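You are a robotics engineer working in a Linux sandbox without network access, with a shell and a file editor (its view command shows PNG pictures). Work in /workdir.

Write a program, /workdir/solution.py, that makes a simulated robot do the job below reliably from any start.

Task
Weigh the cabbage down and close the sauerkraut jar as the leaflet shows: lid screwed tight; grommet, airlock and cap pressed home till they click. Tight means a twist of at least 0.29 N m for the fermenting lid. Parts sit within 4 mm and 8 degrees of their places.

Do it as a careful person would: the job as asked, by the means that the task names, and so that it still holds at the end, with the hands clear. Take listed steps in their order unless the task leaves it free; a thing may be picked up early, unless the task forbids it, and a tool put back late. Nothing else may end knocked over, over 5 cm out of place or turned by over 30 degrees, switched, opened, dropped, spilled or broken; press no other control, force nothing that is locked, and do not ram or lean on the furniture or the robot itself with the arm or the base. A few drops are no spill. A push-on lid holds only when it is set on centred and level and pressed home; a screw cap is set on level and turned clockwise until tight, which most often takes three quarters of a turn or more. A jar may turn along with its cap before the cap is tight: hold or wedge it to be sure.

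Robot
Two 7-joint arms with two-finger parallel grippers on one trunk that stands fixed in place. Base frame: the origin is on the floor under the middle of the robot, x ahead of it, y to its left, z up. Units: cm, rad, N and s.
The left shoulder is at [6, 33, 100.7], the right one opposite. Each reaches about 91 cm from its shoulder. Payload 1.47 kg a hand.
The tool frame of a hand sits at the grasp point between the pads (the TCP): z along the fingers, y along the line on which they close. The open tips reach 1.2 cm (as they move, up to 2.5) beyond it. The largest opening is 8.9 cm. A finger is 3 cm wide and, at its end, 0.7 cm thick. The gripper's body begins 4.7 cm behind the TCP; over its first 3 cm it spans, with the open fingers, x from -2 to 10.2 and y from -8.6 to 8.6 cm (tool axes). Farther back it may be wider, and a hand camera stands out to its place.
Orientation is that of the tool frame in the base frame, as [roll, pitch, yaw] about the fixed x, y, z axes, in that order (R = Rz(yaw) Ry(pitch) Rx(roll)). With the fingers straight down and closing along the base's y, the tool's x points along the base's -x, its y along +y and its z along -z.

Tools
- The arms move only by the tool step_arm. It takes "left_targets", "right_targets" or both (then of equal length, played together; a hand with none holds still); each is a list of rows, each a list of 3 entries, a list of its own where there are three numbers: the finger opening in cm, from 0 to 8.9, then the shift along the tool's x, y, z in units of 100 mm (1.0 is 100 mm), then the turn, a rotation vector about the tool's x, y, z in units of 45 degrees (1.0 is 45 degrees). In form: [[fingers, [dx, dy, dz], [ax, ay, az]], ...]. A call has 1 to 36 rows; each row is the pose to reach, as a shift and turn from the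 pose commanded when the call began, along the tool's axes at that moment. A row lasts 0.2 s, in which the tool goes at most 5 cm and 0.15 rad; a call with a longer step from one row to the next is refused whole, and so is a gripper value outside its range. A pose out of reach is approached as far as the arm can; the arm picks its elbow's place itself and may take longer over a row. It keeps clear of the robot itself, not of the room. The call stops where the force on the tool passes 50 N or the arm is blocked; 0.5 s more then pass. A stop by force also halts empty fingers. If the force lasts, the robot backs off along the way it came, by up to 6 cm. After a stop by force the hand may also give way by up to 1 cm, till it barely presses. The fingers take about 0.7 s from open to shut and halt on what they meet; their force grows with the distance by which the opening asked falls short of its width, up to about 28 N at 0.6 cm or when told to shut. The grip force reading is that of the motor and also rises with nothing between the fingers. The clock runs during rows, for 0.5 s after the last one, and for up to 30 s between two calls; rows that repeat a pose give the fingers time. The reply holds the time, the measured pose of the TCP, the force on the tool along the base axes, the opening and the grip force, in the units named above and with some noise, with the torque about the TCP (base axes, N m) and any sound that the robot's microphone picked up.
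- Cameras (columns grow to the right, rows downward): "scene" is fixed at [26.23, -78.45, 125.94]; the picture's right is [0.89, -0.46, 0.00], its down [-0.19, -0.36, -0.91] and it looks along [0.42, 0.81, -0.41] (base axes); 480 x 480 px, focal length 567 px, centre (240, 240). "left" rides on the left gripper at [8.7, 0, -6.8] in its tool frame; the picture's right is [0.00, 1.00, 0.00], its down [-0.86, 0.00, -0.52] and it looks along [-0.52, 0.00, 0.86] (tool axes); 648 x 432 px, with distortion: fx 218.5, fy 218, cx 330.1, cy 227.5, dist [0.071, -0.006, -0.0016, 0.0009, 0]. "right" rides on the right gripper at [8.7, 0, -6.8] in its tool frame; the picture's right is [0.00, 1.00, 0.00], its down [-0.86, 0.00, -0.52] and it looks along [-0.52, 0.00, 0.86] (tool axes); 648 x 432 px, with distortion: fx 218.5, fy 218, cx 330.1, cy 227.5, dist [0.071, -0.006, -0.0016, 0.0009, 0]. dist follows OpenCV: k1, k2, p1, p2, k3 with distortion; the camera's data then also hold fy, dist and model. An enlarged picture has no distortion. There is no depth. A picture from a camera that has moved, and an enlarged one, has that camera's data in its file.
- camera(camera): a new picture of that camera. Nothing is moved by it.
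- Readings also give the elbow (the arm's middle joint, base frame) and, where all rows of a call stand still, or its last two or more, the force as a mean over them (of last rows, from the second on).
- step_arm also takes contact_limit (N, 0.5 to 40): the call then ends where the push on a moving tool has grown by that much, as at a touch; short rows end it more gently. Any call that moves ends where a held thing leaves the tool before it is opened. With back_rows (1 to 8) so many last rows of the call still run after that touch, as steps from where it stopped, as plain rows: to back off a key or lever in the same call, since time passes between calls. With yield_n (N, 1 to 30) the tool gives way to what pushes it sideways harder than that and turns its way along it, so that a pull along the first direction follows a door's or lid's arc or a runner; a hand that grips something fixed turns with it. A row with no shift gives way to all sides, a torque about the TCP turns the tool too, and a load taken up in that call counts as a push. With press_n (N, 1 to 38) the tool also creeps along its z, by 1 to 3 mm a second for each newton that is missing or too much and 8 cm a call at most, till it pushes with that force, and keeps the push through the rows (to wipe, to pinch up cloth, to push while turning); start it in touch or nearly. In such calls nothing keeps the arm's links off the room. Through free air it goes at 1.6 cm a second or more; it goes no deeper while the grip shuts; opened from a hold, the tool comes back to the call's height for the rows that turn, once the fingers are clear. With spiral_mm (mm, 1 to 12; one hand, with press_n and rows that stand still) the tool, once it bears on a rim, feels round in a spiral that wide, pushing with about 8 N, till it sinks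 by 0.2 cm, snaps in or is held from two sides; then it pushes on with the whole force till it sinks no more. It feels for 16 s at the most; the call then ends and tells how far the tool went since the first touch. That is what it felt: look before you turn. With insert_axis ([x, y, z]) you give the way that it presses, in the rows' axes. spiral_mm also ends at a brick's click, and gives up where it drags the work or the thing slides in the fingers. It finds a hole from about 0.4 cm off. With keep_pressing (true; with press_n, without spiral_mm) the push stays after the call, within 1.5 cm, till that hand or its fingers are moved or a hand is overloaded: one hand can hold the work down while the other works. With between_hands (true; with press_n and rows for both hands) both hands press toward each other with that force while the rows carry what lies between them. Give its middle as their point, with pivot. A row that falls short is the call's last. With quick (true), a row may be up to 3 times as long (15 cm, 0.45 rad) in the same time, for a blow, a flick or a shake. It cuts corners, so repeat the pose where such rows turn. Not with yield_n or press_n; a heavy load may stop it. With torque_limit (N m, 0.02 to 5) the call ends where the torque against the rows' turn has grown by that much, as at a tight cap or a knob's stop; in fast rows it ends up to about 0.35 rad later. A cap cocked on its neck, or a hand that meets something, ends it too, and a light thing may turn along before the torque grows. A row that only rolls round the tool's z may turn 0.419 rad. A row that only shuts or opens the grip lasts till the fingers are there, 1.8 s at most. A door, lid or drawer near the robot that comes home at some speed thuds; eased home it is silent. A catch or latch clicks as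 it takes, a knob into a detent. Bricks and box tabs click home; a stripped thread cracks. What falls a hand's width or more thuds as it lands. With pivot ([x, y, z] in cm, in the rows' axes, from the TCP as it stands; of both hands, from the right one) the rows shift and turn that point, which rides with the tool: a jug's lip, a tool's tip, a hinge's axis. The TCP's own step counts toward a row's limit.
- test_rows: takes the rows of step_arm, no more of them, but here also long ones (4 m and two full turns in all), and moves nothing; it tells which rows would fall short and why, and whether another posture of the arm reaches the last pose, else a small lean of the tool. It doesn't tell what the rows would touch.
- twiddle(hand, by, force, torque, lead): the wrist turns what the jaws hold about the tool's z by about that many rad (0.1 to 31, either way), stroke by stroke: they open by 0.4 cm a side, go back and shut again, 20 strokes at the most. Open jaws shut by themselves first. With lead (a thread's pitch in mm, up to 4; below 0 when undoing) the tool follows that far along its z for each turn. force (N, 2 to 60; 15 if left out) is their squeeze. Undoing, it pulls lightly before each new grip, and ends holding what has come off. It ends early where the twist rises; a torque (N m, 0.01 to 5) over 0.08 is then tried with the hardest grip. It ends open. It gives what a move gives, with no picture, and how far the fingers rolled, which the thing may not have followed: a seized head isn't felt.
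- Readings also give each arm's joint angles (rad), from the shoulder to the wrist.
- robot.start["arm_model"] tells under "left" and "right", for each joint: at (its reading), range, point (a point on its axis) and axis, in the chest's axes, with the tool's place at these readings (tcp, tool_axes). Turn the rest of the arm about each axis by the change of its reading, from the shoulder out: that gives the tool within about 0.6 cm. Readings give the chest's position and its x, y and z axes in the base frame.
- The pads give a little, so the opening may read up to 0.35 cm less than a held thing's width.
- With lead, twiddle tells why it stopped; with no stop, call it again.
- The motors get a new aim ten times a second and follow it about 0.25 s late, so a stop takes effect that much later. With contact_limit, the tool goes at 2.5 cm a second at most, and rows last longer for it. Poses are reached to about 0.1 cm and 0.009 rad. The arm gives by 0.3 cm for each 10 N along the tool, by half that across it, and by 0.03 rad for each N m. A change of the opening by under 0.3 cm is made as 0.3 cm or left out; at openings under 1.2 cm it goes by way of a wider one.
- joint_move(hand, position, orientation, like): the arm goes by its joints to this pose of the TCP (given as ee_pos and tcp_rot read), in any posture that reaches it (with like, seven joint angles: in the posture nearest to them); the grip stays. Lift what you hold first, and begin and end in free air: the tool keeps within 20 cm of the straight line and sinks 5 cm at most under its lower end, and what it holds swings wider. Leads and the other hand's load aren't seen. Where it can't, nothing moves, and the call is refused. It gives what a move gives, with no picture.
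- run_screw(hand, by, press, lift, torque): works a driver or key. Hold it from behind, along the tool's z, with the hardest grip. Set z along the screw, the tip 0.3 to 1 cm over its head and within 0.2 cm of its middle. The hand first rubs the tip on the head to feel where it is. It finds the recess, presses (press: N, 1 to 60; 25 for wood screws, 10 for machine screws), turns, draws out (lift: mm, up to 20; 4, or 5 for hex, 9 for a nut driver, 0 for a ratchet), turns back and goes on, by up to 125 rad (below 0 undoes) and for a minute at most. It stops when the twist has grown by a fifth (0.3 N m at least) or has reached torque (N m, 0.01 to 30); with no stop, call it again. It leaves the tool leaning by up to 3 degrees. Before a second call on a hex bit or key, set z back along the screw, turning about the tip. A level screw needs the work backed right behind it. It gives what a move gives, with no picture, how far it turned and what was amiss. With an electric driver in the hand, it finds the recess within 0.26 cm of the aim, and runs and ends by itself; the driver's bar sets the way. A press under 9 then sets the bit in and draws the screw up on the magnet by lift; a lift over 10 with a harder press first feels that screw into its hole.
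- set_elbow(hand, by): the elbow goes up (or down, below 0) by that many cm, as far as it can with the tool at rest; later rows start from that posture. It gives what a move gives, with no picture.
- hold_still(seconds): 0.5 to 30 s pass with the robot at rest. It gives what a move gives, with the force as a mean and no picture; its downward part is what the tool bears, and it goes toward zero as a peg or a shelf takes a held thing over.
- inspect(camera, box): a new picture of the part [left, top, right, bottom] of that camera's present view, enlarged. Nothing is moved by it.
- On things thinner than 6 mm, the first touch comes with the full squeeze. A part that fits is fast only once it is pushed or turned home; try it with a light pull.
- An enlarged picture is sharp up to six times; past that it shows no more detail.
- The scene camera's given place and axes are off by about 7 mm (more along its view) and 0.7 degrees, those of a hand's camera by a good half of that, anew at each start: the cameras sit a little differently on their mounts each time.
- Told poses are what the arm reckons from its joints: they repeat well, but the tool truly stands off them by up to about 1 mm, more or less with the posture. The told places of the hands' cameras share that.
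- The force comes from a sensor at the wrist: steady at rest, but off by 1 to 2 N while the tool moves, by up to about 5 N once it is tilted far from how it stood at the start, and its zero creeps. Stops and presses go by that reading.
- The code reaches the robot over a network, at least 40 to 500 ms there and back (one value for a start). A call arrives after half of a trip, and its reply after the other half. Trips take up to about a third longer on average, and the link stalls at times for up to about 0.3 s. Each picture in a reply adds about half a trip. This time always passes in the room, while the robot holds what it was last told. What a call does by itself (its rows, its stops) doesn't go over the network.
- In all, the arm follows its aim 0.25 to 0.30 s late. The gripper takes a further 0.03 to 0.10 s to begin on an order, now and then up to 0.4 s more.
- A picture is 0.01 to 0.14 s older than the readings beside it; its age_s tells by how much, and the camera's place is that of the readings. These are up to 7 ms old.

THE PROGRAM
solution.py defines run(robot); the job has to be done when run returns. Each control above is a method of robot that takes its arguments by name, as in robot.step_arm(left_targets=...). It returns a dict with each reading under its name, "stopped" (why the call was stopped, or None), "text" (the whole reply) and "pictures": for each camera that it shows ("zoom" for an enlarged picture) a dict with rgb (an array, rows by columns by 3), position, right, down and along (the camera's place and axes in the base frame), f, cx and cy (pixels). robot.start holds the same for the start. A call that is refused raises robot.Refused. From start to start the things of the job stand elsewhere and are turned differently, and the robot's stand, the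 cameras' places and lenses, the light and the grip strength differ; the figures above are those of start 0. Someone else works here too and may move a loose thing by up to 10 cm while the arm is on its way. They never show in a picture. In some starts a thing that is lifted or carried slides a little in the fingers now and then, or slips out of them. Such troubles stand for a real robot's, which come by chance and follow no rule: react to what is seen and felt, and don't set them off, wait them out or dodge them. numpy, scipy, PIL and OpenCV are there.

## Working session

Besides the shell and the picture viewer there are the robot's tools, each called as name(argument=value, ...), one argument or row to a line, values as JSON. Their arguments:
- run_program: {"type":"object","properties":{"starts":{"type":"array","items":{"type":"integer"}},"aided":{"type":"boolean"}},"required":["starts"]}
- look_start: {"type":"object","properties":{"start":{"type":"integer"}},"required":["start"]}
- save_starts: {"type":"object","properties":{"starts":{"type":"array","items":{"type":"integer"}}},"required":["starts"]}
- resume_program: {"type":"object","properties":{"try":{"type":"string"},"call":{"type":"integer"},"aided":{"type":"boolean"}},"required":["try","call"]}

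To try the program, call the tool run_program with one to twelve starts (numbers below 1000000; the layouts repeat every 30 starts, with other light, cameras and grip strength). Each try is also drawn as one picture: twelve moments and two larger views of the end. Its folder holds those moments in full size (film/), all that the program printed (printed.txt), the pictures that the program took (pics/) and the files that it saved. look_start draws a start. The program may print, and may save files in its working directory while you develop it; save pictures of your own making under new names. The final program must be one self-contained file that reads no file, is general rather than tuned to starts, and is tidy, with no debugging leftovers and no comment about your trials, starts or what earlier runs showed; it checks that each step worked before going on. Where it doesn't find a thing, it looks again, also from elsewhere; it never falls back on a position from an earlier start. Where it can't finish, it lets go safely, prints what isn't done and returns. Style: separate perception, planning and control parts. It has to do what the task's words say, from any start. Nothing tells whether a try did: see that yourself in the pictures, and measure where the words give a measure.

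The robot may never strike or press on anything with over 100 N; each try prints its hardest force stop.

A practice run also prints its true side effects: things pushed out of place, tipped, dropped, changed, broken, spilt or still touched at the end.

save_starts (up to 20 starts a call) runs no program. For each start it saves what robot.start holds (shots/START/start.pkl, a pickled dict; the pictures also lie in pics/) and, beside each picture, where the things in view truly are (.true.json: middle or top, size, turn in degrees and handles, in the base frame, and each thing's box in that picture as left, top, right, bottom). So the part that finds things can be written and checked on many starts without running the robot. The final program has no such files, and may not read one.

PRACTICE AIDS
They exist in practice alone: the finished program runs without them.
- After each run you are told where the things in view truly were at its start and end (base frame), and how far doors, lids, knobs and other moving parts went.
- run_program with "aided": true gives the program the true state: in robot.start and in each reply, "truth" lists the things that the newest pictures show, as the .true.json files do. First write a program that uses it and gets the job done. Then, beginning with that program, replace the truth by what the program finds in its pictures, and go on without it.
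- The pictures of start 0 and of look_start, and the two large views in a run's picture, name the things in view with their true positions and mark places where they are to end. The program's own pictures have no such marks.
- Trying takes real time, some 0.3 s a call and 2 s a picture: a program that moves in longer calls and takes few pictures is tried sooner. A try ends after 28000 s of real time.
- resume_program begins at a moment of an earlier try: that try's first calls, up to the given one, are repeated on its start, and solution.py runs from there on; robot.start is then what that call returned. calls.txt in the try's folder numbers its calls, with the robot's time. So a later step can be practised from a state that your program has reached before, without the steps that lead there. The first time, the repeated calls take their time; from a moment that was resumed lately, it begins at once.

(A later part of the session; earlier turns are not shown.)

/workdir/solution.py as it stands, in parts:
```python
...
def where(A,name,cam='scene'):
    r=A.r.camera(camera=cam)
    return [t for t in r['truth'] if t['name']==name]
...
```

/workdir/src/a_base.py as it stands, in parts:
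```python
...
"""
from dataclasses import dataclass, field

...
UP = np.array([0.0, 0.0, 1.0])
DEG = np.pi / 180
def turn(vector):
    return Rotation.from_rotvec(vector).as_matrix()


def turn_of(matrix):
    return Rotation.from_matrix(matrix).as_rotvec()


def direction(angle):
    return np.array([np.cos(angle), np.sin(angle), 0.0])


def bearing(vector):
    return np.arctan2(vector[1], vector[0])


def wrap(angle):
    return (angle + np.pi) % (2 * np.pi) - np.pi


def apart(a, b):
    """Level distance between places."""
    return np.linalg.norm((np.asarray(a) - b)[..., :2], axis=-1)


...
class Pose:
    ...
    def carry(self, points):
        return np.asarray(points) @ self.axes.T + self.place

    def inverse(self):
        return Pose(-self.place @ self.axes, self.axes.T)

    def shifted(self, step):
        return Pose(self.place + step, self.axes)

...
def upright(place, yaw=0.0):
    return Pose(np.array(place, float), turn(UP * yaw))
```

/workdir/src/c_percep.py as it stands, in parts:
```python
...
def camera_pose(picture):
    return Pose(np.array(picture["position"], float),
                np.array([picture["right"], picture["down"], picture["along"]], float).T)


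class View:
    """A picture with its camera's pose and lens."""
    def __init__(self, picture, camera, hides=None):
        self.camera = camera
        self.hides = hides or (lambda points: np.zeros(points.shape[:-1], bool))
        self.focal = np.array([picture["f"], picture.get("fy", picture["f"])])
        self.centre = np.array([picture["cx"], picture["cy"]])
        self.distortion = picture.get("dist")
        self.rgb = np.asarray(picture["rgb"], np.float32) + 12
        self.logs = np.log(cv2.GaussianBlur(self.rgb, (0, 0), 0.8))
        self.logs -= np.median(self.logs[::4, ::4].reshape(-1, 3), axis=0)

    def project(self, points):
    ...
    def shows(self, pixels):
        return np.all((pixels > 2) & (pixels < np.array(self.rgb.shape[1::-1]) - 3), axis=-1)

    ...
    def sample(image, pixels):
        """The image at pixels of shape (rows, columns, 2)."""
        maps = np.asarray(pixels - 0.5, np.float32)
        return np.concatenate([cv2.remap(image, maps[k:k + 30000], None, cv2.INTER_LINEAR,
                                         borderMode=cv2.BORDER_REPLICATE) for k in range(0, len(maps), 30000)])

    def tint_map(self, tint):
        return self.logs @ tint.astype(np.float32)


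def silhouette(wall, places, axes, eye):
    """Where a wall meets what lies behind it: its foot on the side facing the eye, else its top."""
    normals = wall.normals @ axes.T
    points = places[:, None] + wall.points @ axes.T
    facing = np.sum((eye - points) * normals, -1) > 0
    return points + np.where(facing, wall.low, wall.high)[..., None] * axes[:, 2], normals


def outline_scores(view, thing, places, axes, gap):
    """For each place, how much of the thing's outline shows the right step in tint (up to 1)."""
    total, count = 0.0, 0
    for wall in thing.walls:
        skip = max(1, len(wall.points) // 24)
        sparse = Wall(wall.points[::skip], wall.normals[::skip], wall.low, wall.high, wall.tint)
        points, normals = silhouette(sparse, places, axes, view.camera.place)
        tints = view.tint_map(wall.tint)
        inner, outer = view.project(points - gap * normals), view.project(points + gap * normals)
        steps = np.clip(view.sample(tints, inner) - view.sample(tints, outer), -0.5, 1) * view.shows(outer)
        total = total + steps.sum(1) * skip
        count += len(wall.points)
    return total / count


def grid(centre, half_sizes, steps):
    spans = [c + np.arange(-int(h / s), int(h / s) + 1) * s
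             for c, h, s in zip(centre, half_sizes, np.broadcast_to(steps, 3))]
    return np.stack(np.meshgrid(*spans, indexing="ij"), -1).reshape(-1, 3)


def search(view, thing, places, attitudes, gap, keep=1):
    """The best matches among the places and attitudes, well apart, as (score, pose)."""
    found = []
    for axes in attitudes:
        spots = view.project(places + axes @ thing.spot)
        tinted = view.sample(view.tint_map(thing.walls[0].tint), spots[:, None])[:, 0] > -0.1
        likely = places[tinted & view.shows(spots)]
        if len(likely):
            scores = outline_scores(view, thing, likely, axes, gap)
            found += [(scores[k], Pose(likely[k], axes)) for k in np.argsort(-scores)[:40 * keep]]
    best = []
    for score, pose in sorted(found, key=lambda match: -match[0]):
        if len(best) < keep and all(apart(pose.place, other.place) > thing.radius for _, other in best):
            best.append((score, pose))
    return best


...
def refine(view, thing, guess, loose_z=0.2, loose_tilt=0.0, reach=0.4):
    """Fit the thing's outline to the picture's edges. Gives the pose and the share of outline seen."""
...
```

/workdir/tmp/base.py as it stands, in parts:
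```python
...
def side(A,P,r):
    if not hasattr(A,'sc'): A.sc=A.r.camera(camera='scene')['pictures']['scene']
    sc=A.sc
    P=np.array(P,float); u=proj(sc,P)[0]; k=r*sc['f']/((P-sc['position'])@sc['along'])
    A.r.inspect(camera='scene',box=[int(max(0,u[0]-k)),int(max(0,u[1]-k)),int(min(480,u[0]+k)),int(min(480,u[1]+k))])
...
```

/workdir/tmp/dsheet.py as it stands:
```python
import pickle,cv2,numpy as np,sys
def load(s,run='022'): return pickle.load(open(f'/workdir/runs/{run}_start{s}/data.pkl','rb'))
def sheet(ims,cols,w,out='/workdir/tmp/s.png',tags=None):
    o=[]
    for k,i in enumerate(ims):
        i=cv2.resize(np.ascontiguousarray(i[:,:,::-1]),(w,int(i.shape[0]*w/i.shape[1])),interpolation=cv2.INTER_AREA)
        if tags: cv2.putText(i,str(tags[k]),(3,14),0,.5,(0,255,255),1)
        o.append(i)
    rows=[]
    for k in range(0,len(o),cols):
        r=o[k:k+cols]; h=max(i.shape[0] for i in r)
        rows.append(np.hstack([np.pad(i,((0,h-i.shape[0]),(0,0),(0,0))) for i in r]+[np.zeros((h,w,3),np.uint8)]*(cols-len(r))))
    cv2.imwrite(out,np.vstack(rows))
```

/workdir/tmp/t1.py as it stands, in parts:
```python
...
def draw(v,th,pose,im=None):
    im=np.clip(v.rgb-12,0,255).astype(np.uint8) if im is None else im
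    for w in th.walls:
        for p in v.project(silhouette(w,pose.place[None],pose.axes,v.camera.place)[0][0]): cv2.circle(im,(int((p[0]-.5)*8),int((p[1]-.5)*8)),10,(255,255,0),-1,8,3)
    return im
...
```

```bash
cd /workdir
cat > src/b_parts.py <<'EOF'

# ======================================================================================
# The things of the job. A thing's frame has its origin in the middle of its foot.
# ======================================================================================

# A tint weighs the logarithms of red, green and blue; a clear edge is a step of about 1 in it.
RED = np.array([2.0, -2.0, 0.0])
GREEN = np.array([-2.0, 4.0, -2.0])
BLUE = np.array([-2.0, 0.0, 2.0])
ORANGE = np.array([1.2, 0.4, -1.6])
TAN = np.array([4.0, 0.0, -3.0])
PURPLE = np.array([1.2, -2.4, 1.2])
BRIGHT = np.array([0.8, 1.7, 0.0])
DARK = np.array([-1.0, -1.0, 0.0])


@dataclass
class Wall:
    """An upright wall: its ground plan with outward normals, its heights, and the tint behind it."""
    points: np.ndarray
    normals: np.ndarray
    low: float
    high: float
    tint: np.ndarray


def arc(radius, count, start=0.0, end=2 * np.pi, centre=0.0):
    angles = start + (end - start) * (np.arange(count) + 0.5) / count
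    normals = np.stack([np.cos(angles), np.sin(angles), 0 * angles], 1)
    return radius * normals + [centre, 0.0, 0.0], normals


def round_wall(radius, low, high, tint, count=72):
    return Wall(*arc(radius, count), low, high, tint)


def bore_wall(radius, low, high, tint, count=32):
    points, normals = arc(radius, count)
    return Wall(points, -normals, low, high, tint)


def flat_wall(half_length, distance, angle, low, high, tint, count=24):
    along = np.linspace(-half_length, half_length, count)[:, None] * direction(angle + np.pi / 2)
    return Wall(along + distance * direction(angle), np.tile(direction(angle), (count, 1)), low, high, tint)


@dataclass
class Grip:
    width: float          # between the fingers once they hold
    opening: float        # on the way there
    order: float          # the opening to ask for
    height: float         # of the fingers' lowest corner over the foot
    aside: float = 0.0    # of the grip from the axis


@dataclass(eq=False)
class Thing:
    name: str
    radius: float
    height: float
    walls: list           # the outline that is looked for
    spot: tuple           # a point that shows the first wall's tint
    lumps: list           # the room it takes, as tubes: x, y, inner radius, outer radius, top
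    grip: Grip = None
    round: bool = True


JAR = Thing("jar", 6.0, 12.6, [round_wall(3.83, 12.6, 12.6, PURPLE, 96)], (0, 0, 8.6),
            [(0, 0, 3.83, 4.6, 12.6), (0, 0, 4.6, 5.7, 11.0), (0, 0, 0, 6.5, 2.6)])
CABBAGE = Thing("cabbage", 6.0, 8.6, [flat_wall(2.6, 4.25, k * np.pi / 2, 0.6, 8.6, PURPLE) for k in range(4)],
                (0, 0, 8.6), JAR.lumps, round=False)
DISC = Thing("press disc", 3.7, 3.5, [round_wall(3.7, 0.0, 0.25, BRIGHT, 96)], (2.0, 0, 0.25),
             [(0, 0, 0, 3.7, 0.25), (0, 0, 0, 0.53, 3.5)], Grip(1.05, 3.5, 0.3, 2.2))
WEIGHT = Thing("half weight", 3.7, 3.0,
               [Wall(*arc(3.6, 48, -1.33, 1.33, -1.9), 0.1, 1.4, TAN), flat_wall(3.2, 1.2, np.pi, 0.1, 1.4, TAN, 36)],
               (0, 0, 1.5), [(0.2, 0, 0, 1.6, 1.5), (-0.2, 2.1, 0, 1.5, 1.5), (-0.2, -2.1, 0, 1.5, 1.5), (0, 0, 0, 0.68, 3.0)],
               Grip(1.35, 3.5, 0.6, 2.15), round=False)
RING = Thing("sealing ring", 4.25, 0.9, [round_wall(4.25, 0.65, 0.9, RED), bore_wall(3.4, 0.0, 0.9, RED, 48)],
             (3.8, 0, 0.9), [(0, 0, 3.4, 4.25, 0.9)], Grip(0.85, 2.5, 0.2, 0.15, 3.8))
LID = Thing("lid", 4.7, 3.2, [round_wall(4.7, 0.0, 1.7, GREEN), bore_wall(0.75, 3.2, 3.2, BRIGHT)], (3.0, 0, 1.7),
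            [(0, 0, 0, 4.7, 1.7), (0, 0, 0, 2.1, 3.2)], Grip(4.05, 5.6, 3.3, 1.95))
GROMMET = Thing("grommet", 1.15, 1.9, [round_wall(1.15, 0.8, 1.9, DARK, 48)], (0.8, 0, 1.9),
                [(0, 0, 0, 1.15, 1.9)], Grip(1.9, 3.4, 1.4, 1.05))
CUP = Thing("airlock cup", 1.7, 7.3, [round_wall(1.72, 2.0, 7.3, ORANGE)], (0, 0, 5.0),
            [(0, 0, 0, 1.72, 7.3)], Grip(3.4, 5.2, 2.7, 5.0))
BELL = Thing("float bell", 1.2, 3.0, [round_wall(1.2, 0.0, 2.9, BRIGHT, 48)], (0, 0, 3.0),
             [(0, 0, 0, 1.2, 3.0)], Grip(2.4, 4.2, 1.7, 2.1))
CAP = Thing("dust cap", 2.05, 1.2, [round_wall(2.05, 0.0, 1.1, BLUE)], (0, 0, 1.2),
            [(0, 0, 0, 2.05, 1.2)], Grip(4.1, 5.8, 3.4, 0.25))

IN_RACK = {GROMMET: 1.5, CUP: 0.3}    # height of the foot over the board while it stands in the rack
RACK_LUMP = (0, 0, 0, 3.0, 2.3)

# How the parts sit on one another: heights of a foot over the foot of the thing named second.
DISC_ON_JAR, RING_ON_JAR, LID_ON_JAR, TIGHT_LID_ON_JAR = 8.6, 11.9, 11.9, 11.4
WEIGHT_ON_DISC, GROMMET_ON_LID, CUP_ON_GROMMET, BELL_ON_CUP, CAP_ON_CUP = 0.25, 2.4, -0.1, 3.1, 6.5
PEG_FROM_AXIS = 1.95
THREAD_PITCH = 0.37


@dataclass(eq=False)
class Item:
    """One part of the job and where it was last seen."""
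    thing: Thing
    pose: Pose = None
    fitted: bool = False


# ======================================================================================
# The hand's shape, in the tool frame
# ======================================================================================

LEAN = 31 * DEG       # at this lean of the fingers the hand camera looks straight down
WIDE_OPEN = 8.9


def tool_axes(heading, lean=LEAN):
    """Fingers down and leaning out along the heading, the camera on the outer side."""
    return turn(UP * heading) @ turn([0, -lean, 0]) @ np.diag([1.0, -1.0, -1.0])


def heading_of(pose):
    return bearing(np.cross(UP, pose.axes[:, 1]))


def tip_length(opening):
    return np.sqrt(4.95 ** 2 - (opening / 2 - 1) ** 2) - 2.35


def finger_boxes(opening):
    """Pad, backing bar, joint and link of both fingers, as two opposite corners each."""
    one = np.array([[(-1.5, 0.0, -4.2), (1.5, 0.68, 0.0)], [(-0.75, 0.68, -4.5), (0.75, 1.3, -0.8)],
                    [(-1.4, 0.55, -5.1), (1.4, 1.7, -3.9)], [(-0.7, 1.5, -7.5), (0.7, 2.5, -4.5)],
                    [(-0.7, 2.5, -7.5), (0.7, 3.5, -5.4)], [(-0.7, 3.5, -7.5), (0.7, 5.0, -6.2)]])
    one += [0, opening / 2, tip_length(opening)]
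    return np.concatenate([one, one * [1, -1, 1]])


BODY_BOXES = np.array([[(-2.3, -5.2, -10), (2.3, 5.2, -4.7)], [(-3.8, -5.2, -24), (3.8, 5.2, -10)],
                       [(-5.8, -1.7, -12.4), (-3.3, 1.7, -8.4)], [(2, -2, -9.7), (11.1, 2, -6.5)]])


def box_edges(boxes, spacing):
    points = []
    for corners in boxes:
        for axis in range(3):
            spans = [corners[:, k] for k in range(3)]
            spans[axis] = np.linspace(*spans[axis], int(np.ptp(spans[axis]) / spacing) + 2)
            points.append(np.stack(np.meshgrid(*spans), -1).reshape(-1, 3))
    return np.unique(np.concatenate(points), axis=0)


@lru_cache(maxsize=None)
def hand_points(opening):
    fingers = finger_boxes(opening)
    tips = [0, 1, 6, 7]
    return np.concatenate([box_edges(fingers[tips], 0.5), box_edges(np.delete(fingers, tips, 0), 1.5),
                           box_edges(BODY_BOXES, 2.5)])

EOF
sed -i 's/^from dataclasses import dataclass, field$/from dataclasses import dataclass, field\nfrom functools import lru_cache/' src/a_base.py
cat > tmp/t2.py <<'EOF'
import sys,time; sys.path.insert(0,'tmp')
from t1 import *
L=[LID,RING,DISC,WEIGHT,CAP,BELL,CUP,GROMMET,CABBAGE]
ims=[]
for s in S:
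  for k in (0,4):
    d=load(s)[k]; v=View(d['pic'],camera_pose(d['pic'])); t=time.time(); im=None
    m=search(v,LID,grid((68,-8,75),(28,40,15),(.7,.7,1.5)),[np.eye(3)],.7)
    pose,sup=refine(v,LID,m[0][1],3,0,1.); z=pose.place[2]; out=f'{s} z {z:.1f} t{time.time()-t:.1f}'
    for th in L:
        t=time.time()
        st=.3 if th.radius<3 else .5
        m=search(v,th,grid((68,-8,z+IN_RACK.get(th,0)),(28,40,0),st),[turn(UP*a) for a in ([0] if th.round else np.arange(0,360 if th is WEIGHT else 90,15)*DEG)],st*1.2,4)
        r=[(sc,)+refine(v,th,p,.1,0,.6) for sc,p in m]
        out+=f'\n   {th.name[-7:]:7s} {time.time()-t:.1f}s '+' | '.join(f'{sc:.2f} {su:.2f} ({p.place[0]:.1f},{p.place[1]:.1f})'+(f' {p.yaw/DEG:.1f}' if not th.round else '') for sc,p,su in r[:3])
        for sc,p,su in r[:2 if th is WEIGHT else 1]: im=draw(v,th,p,im)
    if k==0 and s in(3,7,13) or s==5 and k==4: print(out); ims.append(im[:280,120:520])
sheet(ims,2,800)
EOF
python3 tmp/t2.py
```

```text
3 z 75.6 t2.3
   lid     0.2s 1.00 1.00 (62.6,-19.7) | 0.32 0.28 (74.6,-24.9) | 0.31 0.31 (73.3,23.4)
   ng ring 0.1s 0.99 1.00 (62.6,-7.5) | 0.30 0.48 (87.0,-9.0) | 0.16 0.20 (69.6,-25.4)
   ss disc 0.1s 1.00 1.00 (62.6,3.6) | 0.50 0.35 (53.0,2.2) | 0.49 0.36 (76.5,-26.6)
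    weight 2.3s 1.00 0.71 (76.0,-32.9) 38.9 | 1.00 1.00 (62.6,12.8) -89.9 | 1.00 1.00 (73.1,12.9) -88.9
   ust cap 0.2s 1.00 1.00 (66.7,-31.1) | 0.46 0.36 (63.4,-6.7) | 0.46 0.35 (61.4,-8.0)
   at bell 0.1s 0.77 0.79 (60.2,-28.8) | 0.74 0.98 (73.8,-27.6) | 0.72 0.73 (86.0,-7.3)
   ock cup 0.1s 0.85 0.92 (74.1,-30.6) | 0.41 0.56 (73.4,-29.3) | 0.37 0.61 (68.0,27.4)
   grommet 0.1s 1.00 1.00 (74.0,-24.8) | 0.72 0.85 (73.4,32.3) | 0.61 0.67 (75.9,-33.7)
   cabbage 1.0s 0.57 0.57 (81.0,-9.0) 10.1 | 0.31 0.56 (89.5,-7.5) 80.2 | 0.28 0.40 (61.8,-9.6) 25.4
5 z 75.2 t1.4
   lid     0.1s 1.00 1.00 (62.6,-19.0) | 0.40 0.36 (76.0,-6.1) | 0.32 0.22 (68.1,23.5)
   ng ring 0.1s 0.96 1.00 (62.5,-6.7) | 0.17 0.48 (80.1,-8.1) | 0.16 0.17 (67.9,-11.8)
   ss disc 0.1s 1.00 1.00 (62.5,4.5) | 0.47 0.40 (76.9,-26.0) | 0.47 0.60 (76.4,31.8)
    weight 2.5s 1.00 1.00 (62.5,13.9) -89.0 | 1.00 1.00 (73.1,14.0) -88.8 | 0.97 0.75 (78.0,-32.9) 42.1
   ust cap 0.1s 1.00 1.00 (66.7,-30.4) | 0.46 0.38 (62.9,-8.0) | 0.45 0.35 (61.5,-5.9)
   at bell 0.2s 0.81 0.81 (74.6,-27.1) | 0.72 0.88 (60.1,-28.3) | 0.68 0.77 (78.0,-6.7)
   ock cup 0.2s 0.85 1.00 (74.2,-30.0) | 0.47 0.62 (72.9,-28.8) | 0.37 0.43 (73.7,24.5)
   grommet 0.1s 1.00 1.00 (74.1,-24.2) | 0.60 0.79 (72.2,24.1) | 0.54 0.88 (69.8,23.5)
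   cabbage 1.2s 0.29 0.44 (78.3,-8.7) 13.9 | 0.27 0.39 (60.2,-9.0) 24.5 | 0.22 0.20 (64.5,-28.0) 12.0
7 z 75.3 t2.5
   lid     0.2s 1.00 1.00 (62.6,-19.5) | 0.34 0.31 (95.1,-12.9) | 0.32 0.33 (73.1,23.6)
   ng ring 0.1s 0.99 1.00 (62.5,-7.4) | 0.29 0.53 (86.8,-8.8) | 0.16 0.22 (93.9,-9.5)
   ss disc 0.1s 1.00 1.00 (62.5,3.7) | 0.55 0.35 (54.0,2.0) | 0.49 0.39 (54.0,12.5)
    weight 2.9s 1.00 1.00 (62.5,12.9) -89.5 | 1.00 0.74 (75.6,-32.3) 34.7 | 1.00 1.00 (72.9,13.0) -89.3
   ust cap 0.1s 1.00 1.00 (66.6,-30.9) | 0.45 0.32 (63.7,-8.0) | 0.45 0.33 (61.2,-7.6)
   at bell 0.2s 0.77 0.71 (60.2,-28.8) | 0.74 0.85 (73.8,-27.4) | 0.69 0.67 (77.4,-7.5)
   ock cup 0.2s 0.83 0.90 (74.1,-30.4) | 0.44 0.58 (73.3,-28.9) | 0.39 0.46 (74.1,23.5)
   grommet 0.1s 1.00 1.00 (74.0,-24.6) | 0.69 0.83 (73.3,32.5) | 0.60 0.50 (52.2,-28.0)
   cabbage 0.6s 0.54 0.56 (80.8,-8.8) 10.7 | 0.35 0.57 (89.2,-8.3) 84.3 | 0.26 0.40 (61.7,-9.5) 25.5
13 z 76.5 t2.3
   lid     0.2s 1.00 1.00 (62.1,-19.7) | 0.32 0.31 (72.5,23.3) | 0.31 0.24 (73.8,-24.4)
   ng ring 0.1s 1.00 1.00 (62.1,-7.6) | 0.29 0.46 (86.5,-7.4) | 0.16 0.23 (69.9,28.1)
   ss disc 0.1s 1.00 1.00 (62.1,3.5) | 0.47 0.42 (52.7,4.2) | 0.47 0.39 (75.9,-26.6)
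    weight 2.5s 1.00 1.00 (62.1,12.6) -90.1 | 1.00 0.98 (72.5,12.7) -89.7 | 0.99 0.64 (74.8,-32.2) 41.7
   ust cap 0.1s 1.00 1.00 (66.1,-31.0) | 0.46 0.35 (62.7,-8.7) | 0.45 0.35 (63.1,-6.9)
   at bell 0.1s 0.80 0.81 (59.7,-28.8) | 0.77 0.73 (74.1,-27.9) | 0.73 0.67 (77.0,-7.7)
   ock cup 0.1s 0.88 0.99 (73.6,-30.6) | 0.40 0.51 (72.8,-29.2) | 0.39 0.51 (73.7,23.0)
   grommet 0.1s 1.00 1.00 (73.5,-24.8) | 0.74 0.88 (72.8,32.0) | 0.59 0.54 (50.5,-29.1)
   cabbage 0.5s 0.53 0.59 (80.4,-8.9) 71.9 | 0.29 0.41 (61.3,-9.7) 23.5 | 0.28 0.33 (67.4,-12.5) 49.7
```

```bash
cd /workdir; python3 -c "
import sys; sys.path.insert(0,'tmp')
from t1 import *
ims=[]
for s in (3,7):
    D=load(s)
    for k in (0,4,11,17):
        v=View(D[k]['pic'],camera_pose(D[k]['pic'])); u=v.project([81.5,-9,81]).astype(int); r=70 if k<5 else 100
        im=np.pad(D[k]['pic']['rgb'],((100,100),(100,100),(0,0)))[u[1]+100-r:u[1]+100+r,u[0]+100-r:u[0]+100+r]
        if s==3 or k==0: ims.append(cv2.resize(im,(400,400),interpolation=cv2.INTER_CUBIC))
    ims.append(D[7]['pic']['rgb'][:,106:542])
sheet(ims,4,400)
"
```

```text
Traceback (most recent call last):
  File "<string>", line 10, in <module>
    if s==3 or k==0: ims.append(cv2.resize(im,(400,400),interpolation=cv2.INTER_CUBIC))
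                                ~~~~~~~~~~^^^^^^^^^^^^^^^^^^^^^^^^^^^^^^^^^^^^^^^^^^^^
cv2.error: OpenCV(4.12.0) /io/opencv/modules/imgproc/src/resize.cpp:4208: error: (-215:Assertion failed) !ssize.empty() in function 'resize'
```

View /workdir/tmp/s.png

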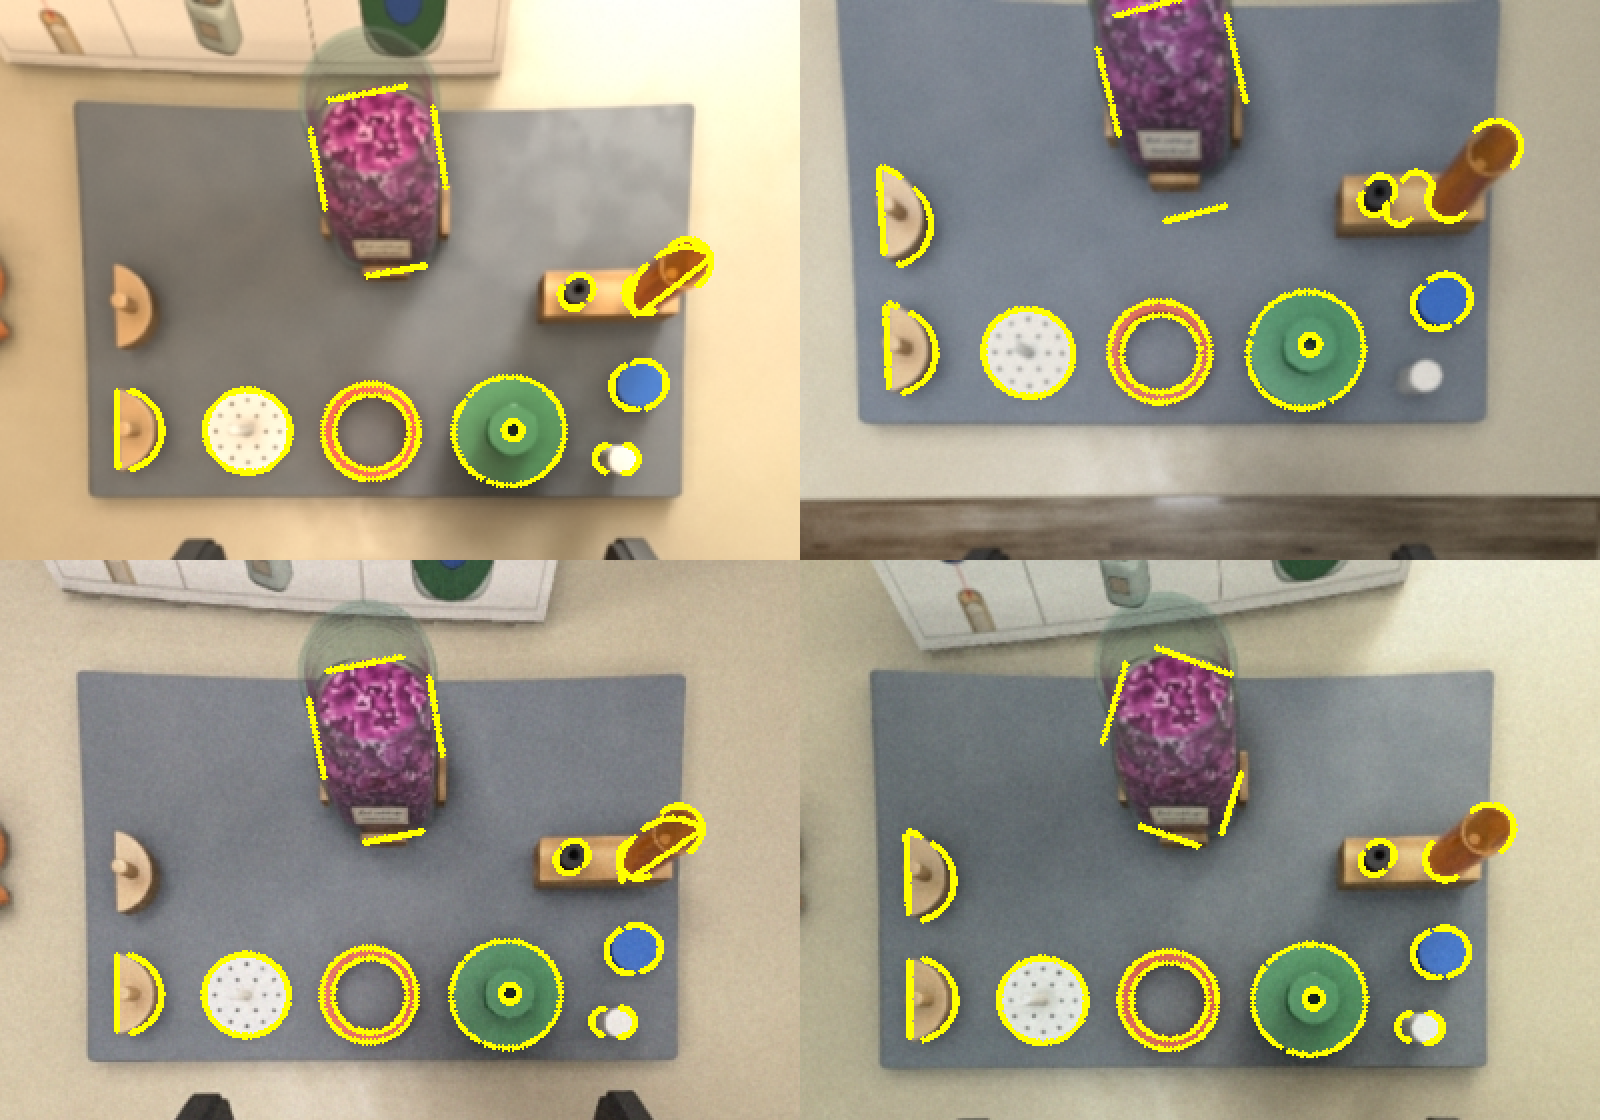

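```bash
cd /workdir; cat > tmp/t3.py <<'EOF'
import sys; sys.path.insert(0,'tmp')
from t1 import *
OFF={2:[.08,.22,.2],3:[-.19,-.07,-.38],5:[-.63,.06,-.3],7:[-.22,-.18,-.08],8:[-.06,.4,-.1],13:[-.2,.3,-1.17]}
def view(s,k):
    d=load(s)[k]; c=camera_pose(d['pic']); return View(d['pic'],c.shifted(-c.axes@OFF[s]))
if __name__=='__main__':
    ims=[]
    for s in (3,7,8):
        v=view(s,4)
        y,z=np.meshgrid(-9+np.linspace(5,-5,300),75+np.linspace(10,0,300))
        ims.append(np.clip(v.sample(v.rgb,v.project(np.stack([0*y+76.9,y,z],-1)))-12,0,255).astype(np.uint8))
    sheet(ims,3,300)
    # colours relative to the board
    SP={'disc':[(64.5,3.5,75.25),(60.5,3.5,75.25),(62.5,1.7,75.25)],'weight':[(64.5,12.6,76.5),(60.5,12.6,76.5),(75,12.6,76.5)],'ring':[(66.3,-7.6,75.9),(62.5,-3.8,75.9)],'lid':[(66,-19.8,76.7),(59,-19.8,76.7)],'bell':[(60,-29,78)],'cap':[(66.5,-31.2,76.2)],'grom':[(74.8,-25,78.4),(73.2,-25,78.4)],'cup':[(74,-30.8,80),(74,-30.8,81.5)],'rack':[(74,-27.7,77.3),(75,-23.3,77.3)],'table':[(53,0,74),(70,-42,74),(62,22,74)],'cabb':[(81.5,-9,83.6),(79.5,-9,83.6),(76.9,-9,82)],'label':[(76.9,-7.4,79.5)],'board':[(70,0,75),(85,5,75),(85,-25,75),(70,-15,75),(58,-3,75)]}
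    res={n:[] for n in SP}
    for s in S:
        for k in (0,4):
            v=view(s,k); g=grid((73,-9,75),(14,24,0),1); ref=np.median(v.sample(v.logs,v.project(g)[None])[0],0)
            for n,p in SP.items():
                c=v.sample(v.logs,v.project(p)[None])[0]-ref; res[n]+=list(np.c_[c[:,1],c[:,0]-c[:,1],c[:,2]-c[:,1]])
    for n,r in res.items(): print(f'{n:7s}',np.min(r,0),np.median(r,0),np.max(r,0))
EOF
python3 tmp/t3.py
```

```text
disc    [ 0.41 -0.03 -0.09] [ 0.57  0.03 -0.03] [0.66 0.07 0.03]
weight  [ 0.3   0.11 -0.3 ] [ 0.37  0.18 -0.26] [ 0.48  0.22 -0.17]
ring    [-0.11  0.52 -0.22] [-0.06  0.64 -0.2 ] [-0.02  0.72 -0.17]
lid     [-0.13 -0.45 -0.34] [ 0.13 -0.4  -0.31] [ 0.27 -0.34 -0.28]
bell    [ 0.51 -0.06 -0.08] [ 0.58  0.04 -0.03] [0.69 0.06 0.06]
cap     [-0.13 -0.47  0.44] [-0.03 -0.41  0.46] [ 0.07 -0.37  0.51]
grom    [-0.74  0.01 -0.21] [-0.58  0.06 -0.03] [-0.29  0.16  0.04]
cup     [-0.57  0.39 -0.97] [-0.29  0.47 -0.7 ] [ 0.1   0.57 -0.54]
rack    [ 0.26  0.07 -0.39] [ 0.34  0.21 -0.34] [ 0.55  0.24 -0.19]
table   [ 0.28  0.03 -0.19] [ 0.46  0.08 -0.15] [ 0.58  0.1  -0.08]
cabb    [-0.89  0.19  0.11] [-0.41  0.31  0.18] [-0.04  0.73  0.52]
label   [ 0.    0.07 -0.12] [ 0.06  0.08 -0.11] [ 0.24  0.09 -0.09]
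board   [-0.03 -0.04  0.  ] [ 0.04 -0.01  0.02] [0.39 0.02 0.06]
```

View /workdir/tmp/s.png

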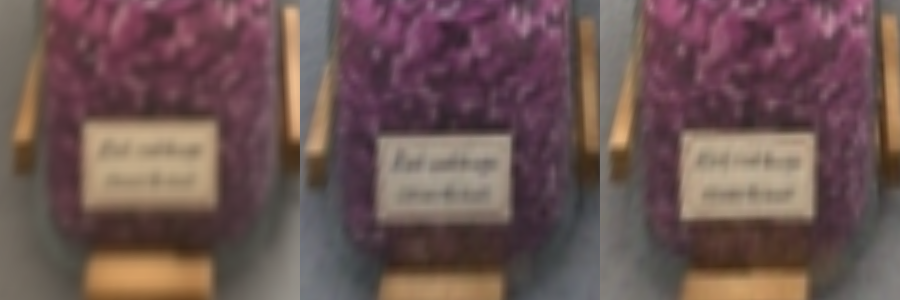

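```bash
cd /workdir; python3 - <<'EOF'
s=open('src/b_parts.py').read()
a=s.index('@dataclass(eq=False)\nclass Thing'); b=s.index('IN_RACK =')
s=s[:a]+'''@dataclass(eq=False)
class Thing:
    name: str
    radius: float
    height: float
    walls: list           # the outline that is looked for
    colour: tuple         # against the board's, as logarithms: green, red over green, blue over green
    spots: np.ndarray     # points that show this colour
    lumps: list           # the room it takes, as tubes: x, y, inner radius, outer radius, top
    grip: Grip = None
    round: bool = True


def spots_round(radius, height):
    return arc(radius, 6)[0] + UP * height


JAR_LUMPS = [(0, 0, 3.83, 4.6, 12.6), (0, 0, 4.6, 5.7, 11.0), (0, 0, 4.6, 6.5, 2.6)]
CABBAGE = Thing(
    "cabbage", 6.0, 8.6, [round_wall(4.4, 1.5, 8.6, PURPLE)],
    (-0.4, 0.45, 0.3), spots_round(2.5, 7.5), JAR_LUMPS)
JAR = Thing(
    "jar", 3.9, 12.6, [round_wall(3.83, 12.6, 12.6, PURPLE, 96)],
    CABBAGE.colour, CABBAGE.spots, JAR_LUMPS)
DISC = Thing(
    "press disc", 3.7, 3.5, [round_wall(3.7, 0.0, 0.25, BRIGHT, 96)],
    (0.55, 0.03, -0.03), spots_round(2.2, 0.25), [(0, 0, 0, 3.7, 0.25), (0, 0, 0, 0.53, 3.5)],
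    Grip(1.05, 3.5, 0.3, 2.2))
WEIGHT = Thing(
    "half weight", 3.7, 3.0,
    [Wall(*arc(3.6, 48, -1.33, 1.33, -1.9), 0.1, 1.4, TAN), flat_wall(3.2, 1.2, np.pi, 0.1, 1.4, TAN, 36)],
    (0.35, 0.19, -0.26), np.array([(x, y * side, 1.5) for x, y in ((-0.7, 2.7), (-0.6, 1.6), (0.7, 1.4)) for side in (1, -1)]),
    [(0.2, 0, 0, 1.6, 1.5), (-0.2, 2.1, 0, 1.5, 1.5), (-0.2, -2.1, 0, 1.5, 1.5), (0, 0, 0, 0.68, 3.0)],
    Grip(1.35, 3.5, 0.6, 2.15), round=False)
RING = Thing(
    "sealing ring", 4.25, 0.9, [round_wall(4.25, 0.65, 0.9, RED), bore_wall(3.4, 0.0, 0.9, RED, 48)],
    (-0.05, 0.65, -0.2), spots_round(3.85, 0.9), [(0, 0, 3.4, 4.25, 0.9)],
    Grip(0.85, 2.5, 0.2, 0.15, 3.8))
LID = Thing(
    "lid", 4.7, 3.2, [round_wall(4.7, 0.0, 1.7, GREEN), bore_wall(0.75, 3.2, 3.2, BRIGHT)],
    (0.1, -0.4, -0.31), spots_round(3.3, 1.7), [(0, 0, 0, 4.7, 1.7), (0, 0, 0, 2.1, 3.2)],
    Grip(4.05, 5.6, 3.3, 1.95))
GROMMET = Thing(
    "grommet", 1.15, 1.9, [round_wall(1.15, 0.8, 1.9, DARK, 48)],
    (-0.6, 0.05, -0.04), spots_round(0.75, 1.9), [(0, 0, 0, 1.15, 1.9)],
    Grip(1.9, 3.4, 1.4, 1.05))
CUP = Thing(
    "airlock cup", 1.7, 7.3, [round_wall(1.72, 2.0, 7.3, ORANGE)],
    (-0.15, 0.47, -0.8), spots_round(0.8, 4.5), [(0, 0, 0, 1.72, 7.3)],
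    Grip(3.4, 5.2, 2.7, 5.0))
BELL = Thing(
    "float bell", 1.2, 3.0, [round_wall(1.18, 2.95, 2.95, BRIGHT, 48)],
    (0.55, 0.03, -0.03), spots_round(0.6, 3.0), [(0, 0, 0, 1.2, 3.0)],
    Grip(2.4, 4.2, 1.7, 2.1))
CAP = Thing(
    "dust cap", 2.05, 1.2, [round_wall(2.05, 0.0, 1.1, BLUE)],
    (-0.03, -0.42, 0.47), spots_round(1.2, 1.2), [(0, 0, 0, 2.05, 1.2)],
    Grip(4.1, 5.8, 3.4, 0.25))

LABEL_DISTANCE, LABEL_HALF_WIDTH, LABEL_HEIGHTS = 4.6, 2.2, (3.3, 4.3, 5.3)
'''+s[b:]
open('src/b_parts.py','w').write(s)

s=open('src/c_percep.py').read()
s=s.replace('''        self.logs -= np.median(self.logs[::4, ::4].reshape(-1, 3), axis=0)
''','''        self.neutral = None
''')
s=s.replace('''    def tint_map(self, tint):
        return self.logs @ tint.astype(np.float32)
''','''    def tint_map(self, tint):
        return self.logs @ tint.astype(np.float32)

    def sees(self, points):
        return self.shows(self.project(points)) & ~self.hides(points)

    def balance(self, points):
        """Take the commonest colour at these points as the board's."""
        points = points[self.sees(points)]
        if len(points) > 20:
            self.neutral = np.median(self.sample(self.logs, self.project(points)[:, None])[:, 0], axis=0)

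    def likeness(self, colour, points):
        """How well the picture has that colour (up to 1) at points of shape (rows, columns, 3)."""
        if self.neutral is None:
            return np.ones(points.shape[:-1])
        red, green, blue = np.moveaxis(self.sample(self.logs, self.project(points)) - self.neutral, -1, 0)
        spread = 0.11 + 0.35 * np.hypot(*colour[1:])
        hue = (red - green - colour[1]) ** 2 + (blue - green - colour[2]) ** 2
        return np.exp(-0.5 * (hue / spread ** 2 + ((green - colour[0]) / 0.45) ** 2))
''')
s=s.replace('''        spots = view.project(places + axes @ thing.spot)
        tinted = view.sample(view.tint_map(thing.walls[0].tint), spots[:, None])[:, 0] > -0.1
        likely = places[tinted & view.shows(spots)]
        if len(likely):
            scores = outline_scores(view, thing, likely, axes, gap)
''','''        alike = view.likeness(thing.colour, places[:, None] + thing.spots @ axes.T).mean(1)
        likely = places[alike > 0.45]
        if len(likely):
            scores = outline_scores(view, thing, likely, axes, gap) * np.minimum(1, alike[alike > 0.45] / 0.8)
''')
s=s.replace('''        steps = np.clip(view.sample(tints, inner) - view.sample(tints, outer), -0.5, 1) * view.shows(outer)
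''','''        steps = np.clip(view.sample(tints, inner) - view.sample(tints, outer), -0.5, 1) * view.shows(outer)
''')
s+='''
def discover(view, thing, places, taken=()):
    """The thing's pose if it stands upright at one of the places and not on a taken one."""
    yaws = [0.0] if thing.round else np.arange(0, 360, 15) * DEG
    places = places[view.shows(view.project(places))]
    if not len(places):
        return None
    best, best_score = None, 0.5
    for score, guess in search(view, thing, places, [turn(UP * yaw) for yaw in yaws], 0.45, keep=4):
        pose, support = refine(view, thing, guess, 0.3, reach=0.6)
        if score * support > best_score and all(apart(pose.place, other) > 1.5 for other in taken):
            best, best_score = pose, score * support
    return best


def label_bearing(view, jar):
    """The way that the jar's label faces, if the view shows it."""
    angles = np.arange(0, 360) * DEG
    across = LABEL_HALF_WIDTH + np.array([-1.6, -0.6, -0.2, 0.2, 0.6])
    local = np.array([(LABEL_DISTANCE, side * y, z) for y in across for side in (1, -1) for z in LABEL_HEIGHTS])
    points = np.stack([upright(jar, angle).carry(local) for angle in angles])
    pale = -view.sample(view.tint_map(PURPLE - BRIGHT / 2), view.project(points)).reshape(len(angles), len(across), -1)
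    scores = np.clip(pale[:, :3].mean(1) - pale[:, 3:].mean(1), -1, 2).mean(1)
    sight = view.camera.place - points.mean(1)
    facing = np.einsum("ni,ni->n", np.stack([direction(a) for a in angles]), sight) > 0.25 * np.linalg.norm(sight, axis=1)
    scores *= facing & view.sees(points).all(1)
    return angles[np.argmax(scores)] if scores.max() > 0.45 else None


def board_area(view, near):
    """Points, 1 cm apart, of the board on which the thing at `near` stands."""
    view.balance(np.concatenate([arc(radius, 48)[0] + near for radius in (5.3, 6.0)]))
    points = grid(near, (60, 60, 0), 1.0).reshape(121, 121, 3)
    plain = (view.likeness((0, 0, 0), points) > 0.55) & view.sees(points)
    plain = cv2.morphologyEx(plain.astype(np.uint8), cv2.MORPH_OPEN, np.ones((3, 3), np.uint8))
    _, patches = cv2.connectedComponents(plain)
    touching = patches[(apart(points, near) < 9) & (plain > 0)]
    if not len(touching):
        return points[apart(points, near) < 9]
    hull = cv2.convexHull(cv2.findNonZero((patches == np.bincount(touching).argmax()).astype(np.uint8)))
    return points[cv2.fillConvexPoly(np.zeros_like(plain), hull, 1) > 0]


def solve_mount(sightings):
    """The camera's true pose in its told frame, from (told camera pose, seen place) of one fixed point."""
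    local = [camera.inverse().carry(place) for camera, place in sightings]

    def misses(guess):
        mount = Pose(guess[:3], turn(guess[3:6]))
        places = [(camera @ mount).carry(point) - guess[6:] for (camera, _), point in zip(sightings, local)]
        return np.concatenate([np.ravel(places) / 0.05, guess[:3] / 0.6, guess[3:6] / 0.008])

    best = least_squares(misses, np.concatenate([np.zeros(6), sightings[0][1]])).x
    return Pose(best[:3], turn(best[3:6])), best[6:], 0.05 * np.abs(misses(best)[:-6]).max()


class Eye:
    """The camera on one hand."""

    def __init__(self, link, arm):
        self.link, self.arm = link, arm
        self.lens = link.start["pictures"][arm.side]
        self.told = arm.pose.inverse() @ camera_pose(self.lens)
        self.error = Pose(np.zeros(3))
        self.calibrated = False

    def tool_for(self, target, distance, heading, lean=LEAN):
        """The tool's pose that has the camera look straight at the target."""
        axes = tool_axes(heading, lean)
        mount = self.told @ self.error
        return Pose(target - axes @ mount.carry([0, 0, distance]), axes)

    def wide(self):
        return self._view(self.link.call("camera", camera=self.arm.side)["pictures"][self.arm.side])

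    def close_up(self, *balls):
        """An enlarged view that holds the balls, each given as (middle, radius)."""
        whole = View(self.lens, self.arm.pose @ self.told @ self.error)
        corners = np.concatenate([middle + radius * np.concatenate([whole.camera.axes.T[:2], -whole.camera.axes.T[:2]])
                                  for middle, radius in balls])
        pixels = whole.project(corners)
        size = np.array(whole.rgb.shape[1::-1], float)
        half = size / 2 * np.clip(np.max(np.ptp(pixels, axis=0) / size), 1 / 6, 1)
        middle = np.clip((pixels.min(0) + pixels.max(0)) / 2, half, size - half)
        box = [int(round(v)) for v in (*(middle - half), *(middle + half))]
        return self._view(self.link.call("inspect", camera=self.arm.side, box=box)["pictures"]["zoom"])

    def _view(self, picture):
        camera = camera_pose(picture) @ self.error
        to_tool = self.arm.pose.inverse()
        boxes = np.sort(finger_boxes(self.arm.width), axis=1) + [[-0.08], [0.08]]
        origin = to_tool.carry(camera.place)

        def hides(points):
            rays = (to_tool.carry(points) - origin)[..., None, None, :] + 1e-9
            crossings = np.sort((boxes - origin) / rays, axis=-2)
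            enter, leave = crossings[..., 0, :].max(-1), crossings[..., 1, :].min(-1)
            return np.any((enter < leave) & (enter < 1) & (leave > 0), axis=-1)

        return View(picture, camera, hides)

'''
open('src/c_percep.py','w').write(s)
EOF
cat > src/d_plan.py <<'EOF'

# ======================================================================================
# Planning
# ======================================================================================

class Reach:
    """How far an arm gets, from the lengths of its links."""

    def __init__(self, start, side):
        model = start["arm_model"][side]
        chest = Pose(np.array(start["chest position"], float), np.array(start["chest axes"], float).T)
        shoulder, elbow, wrist = np.array(model["point"], float)[[0, 3, 4]]
        behind = np.array(model["tool_axes"]) @ (wrist - model["tcp"])
        self.shoulder = chest.carry(shoulder)
        self.length = np.linalg.norm(elbow - shoulder) + np.linalg.norm(wrist - elbow)
        self.wrist_aside, self.wrist_along = np.hypot(*behind[:2]), behind[2]

    def spare(self, pose):
        """The length of arm that is left over with the tool at this pose."""
        x, y, z = pose.inverse().carry(self.shoulder)
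        return self.length - np.hypot(np.hypot(x, y) - self.wrist_aside, z - self.wrist_along)

    def outward(self, place):
        return bearing(place - self.shoulder)


def tubes_of(thing, pose):
    if pose.tilt > 25 * DEG:
        middle = pose.carry(UP * thing.height / 2)
        extent = np.hypot(thing.radius, thing.height / 2)
        return [(*middle[:2], 0, extent, middle[2] + extent)]
    return [(*pose.carry([x, y, 0])[:2], inner, outer, pose.place[2] + top) for x, y, inner, outer, top in thing.lumps]


def beside(points, tubes):
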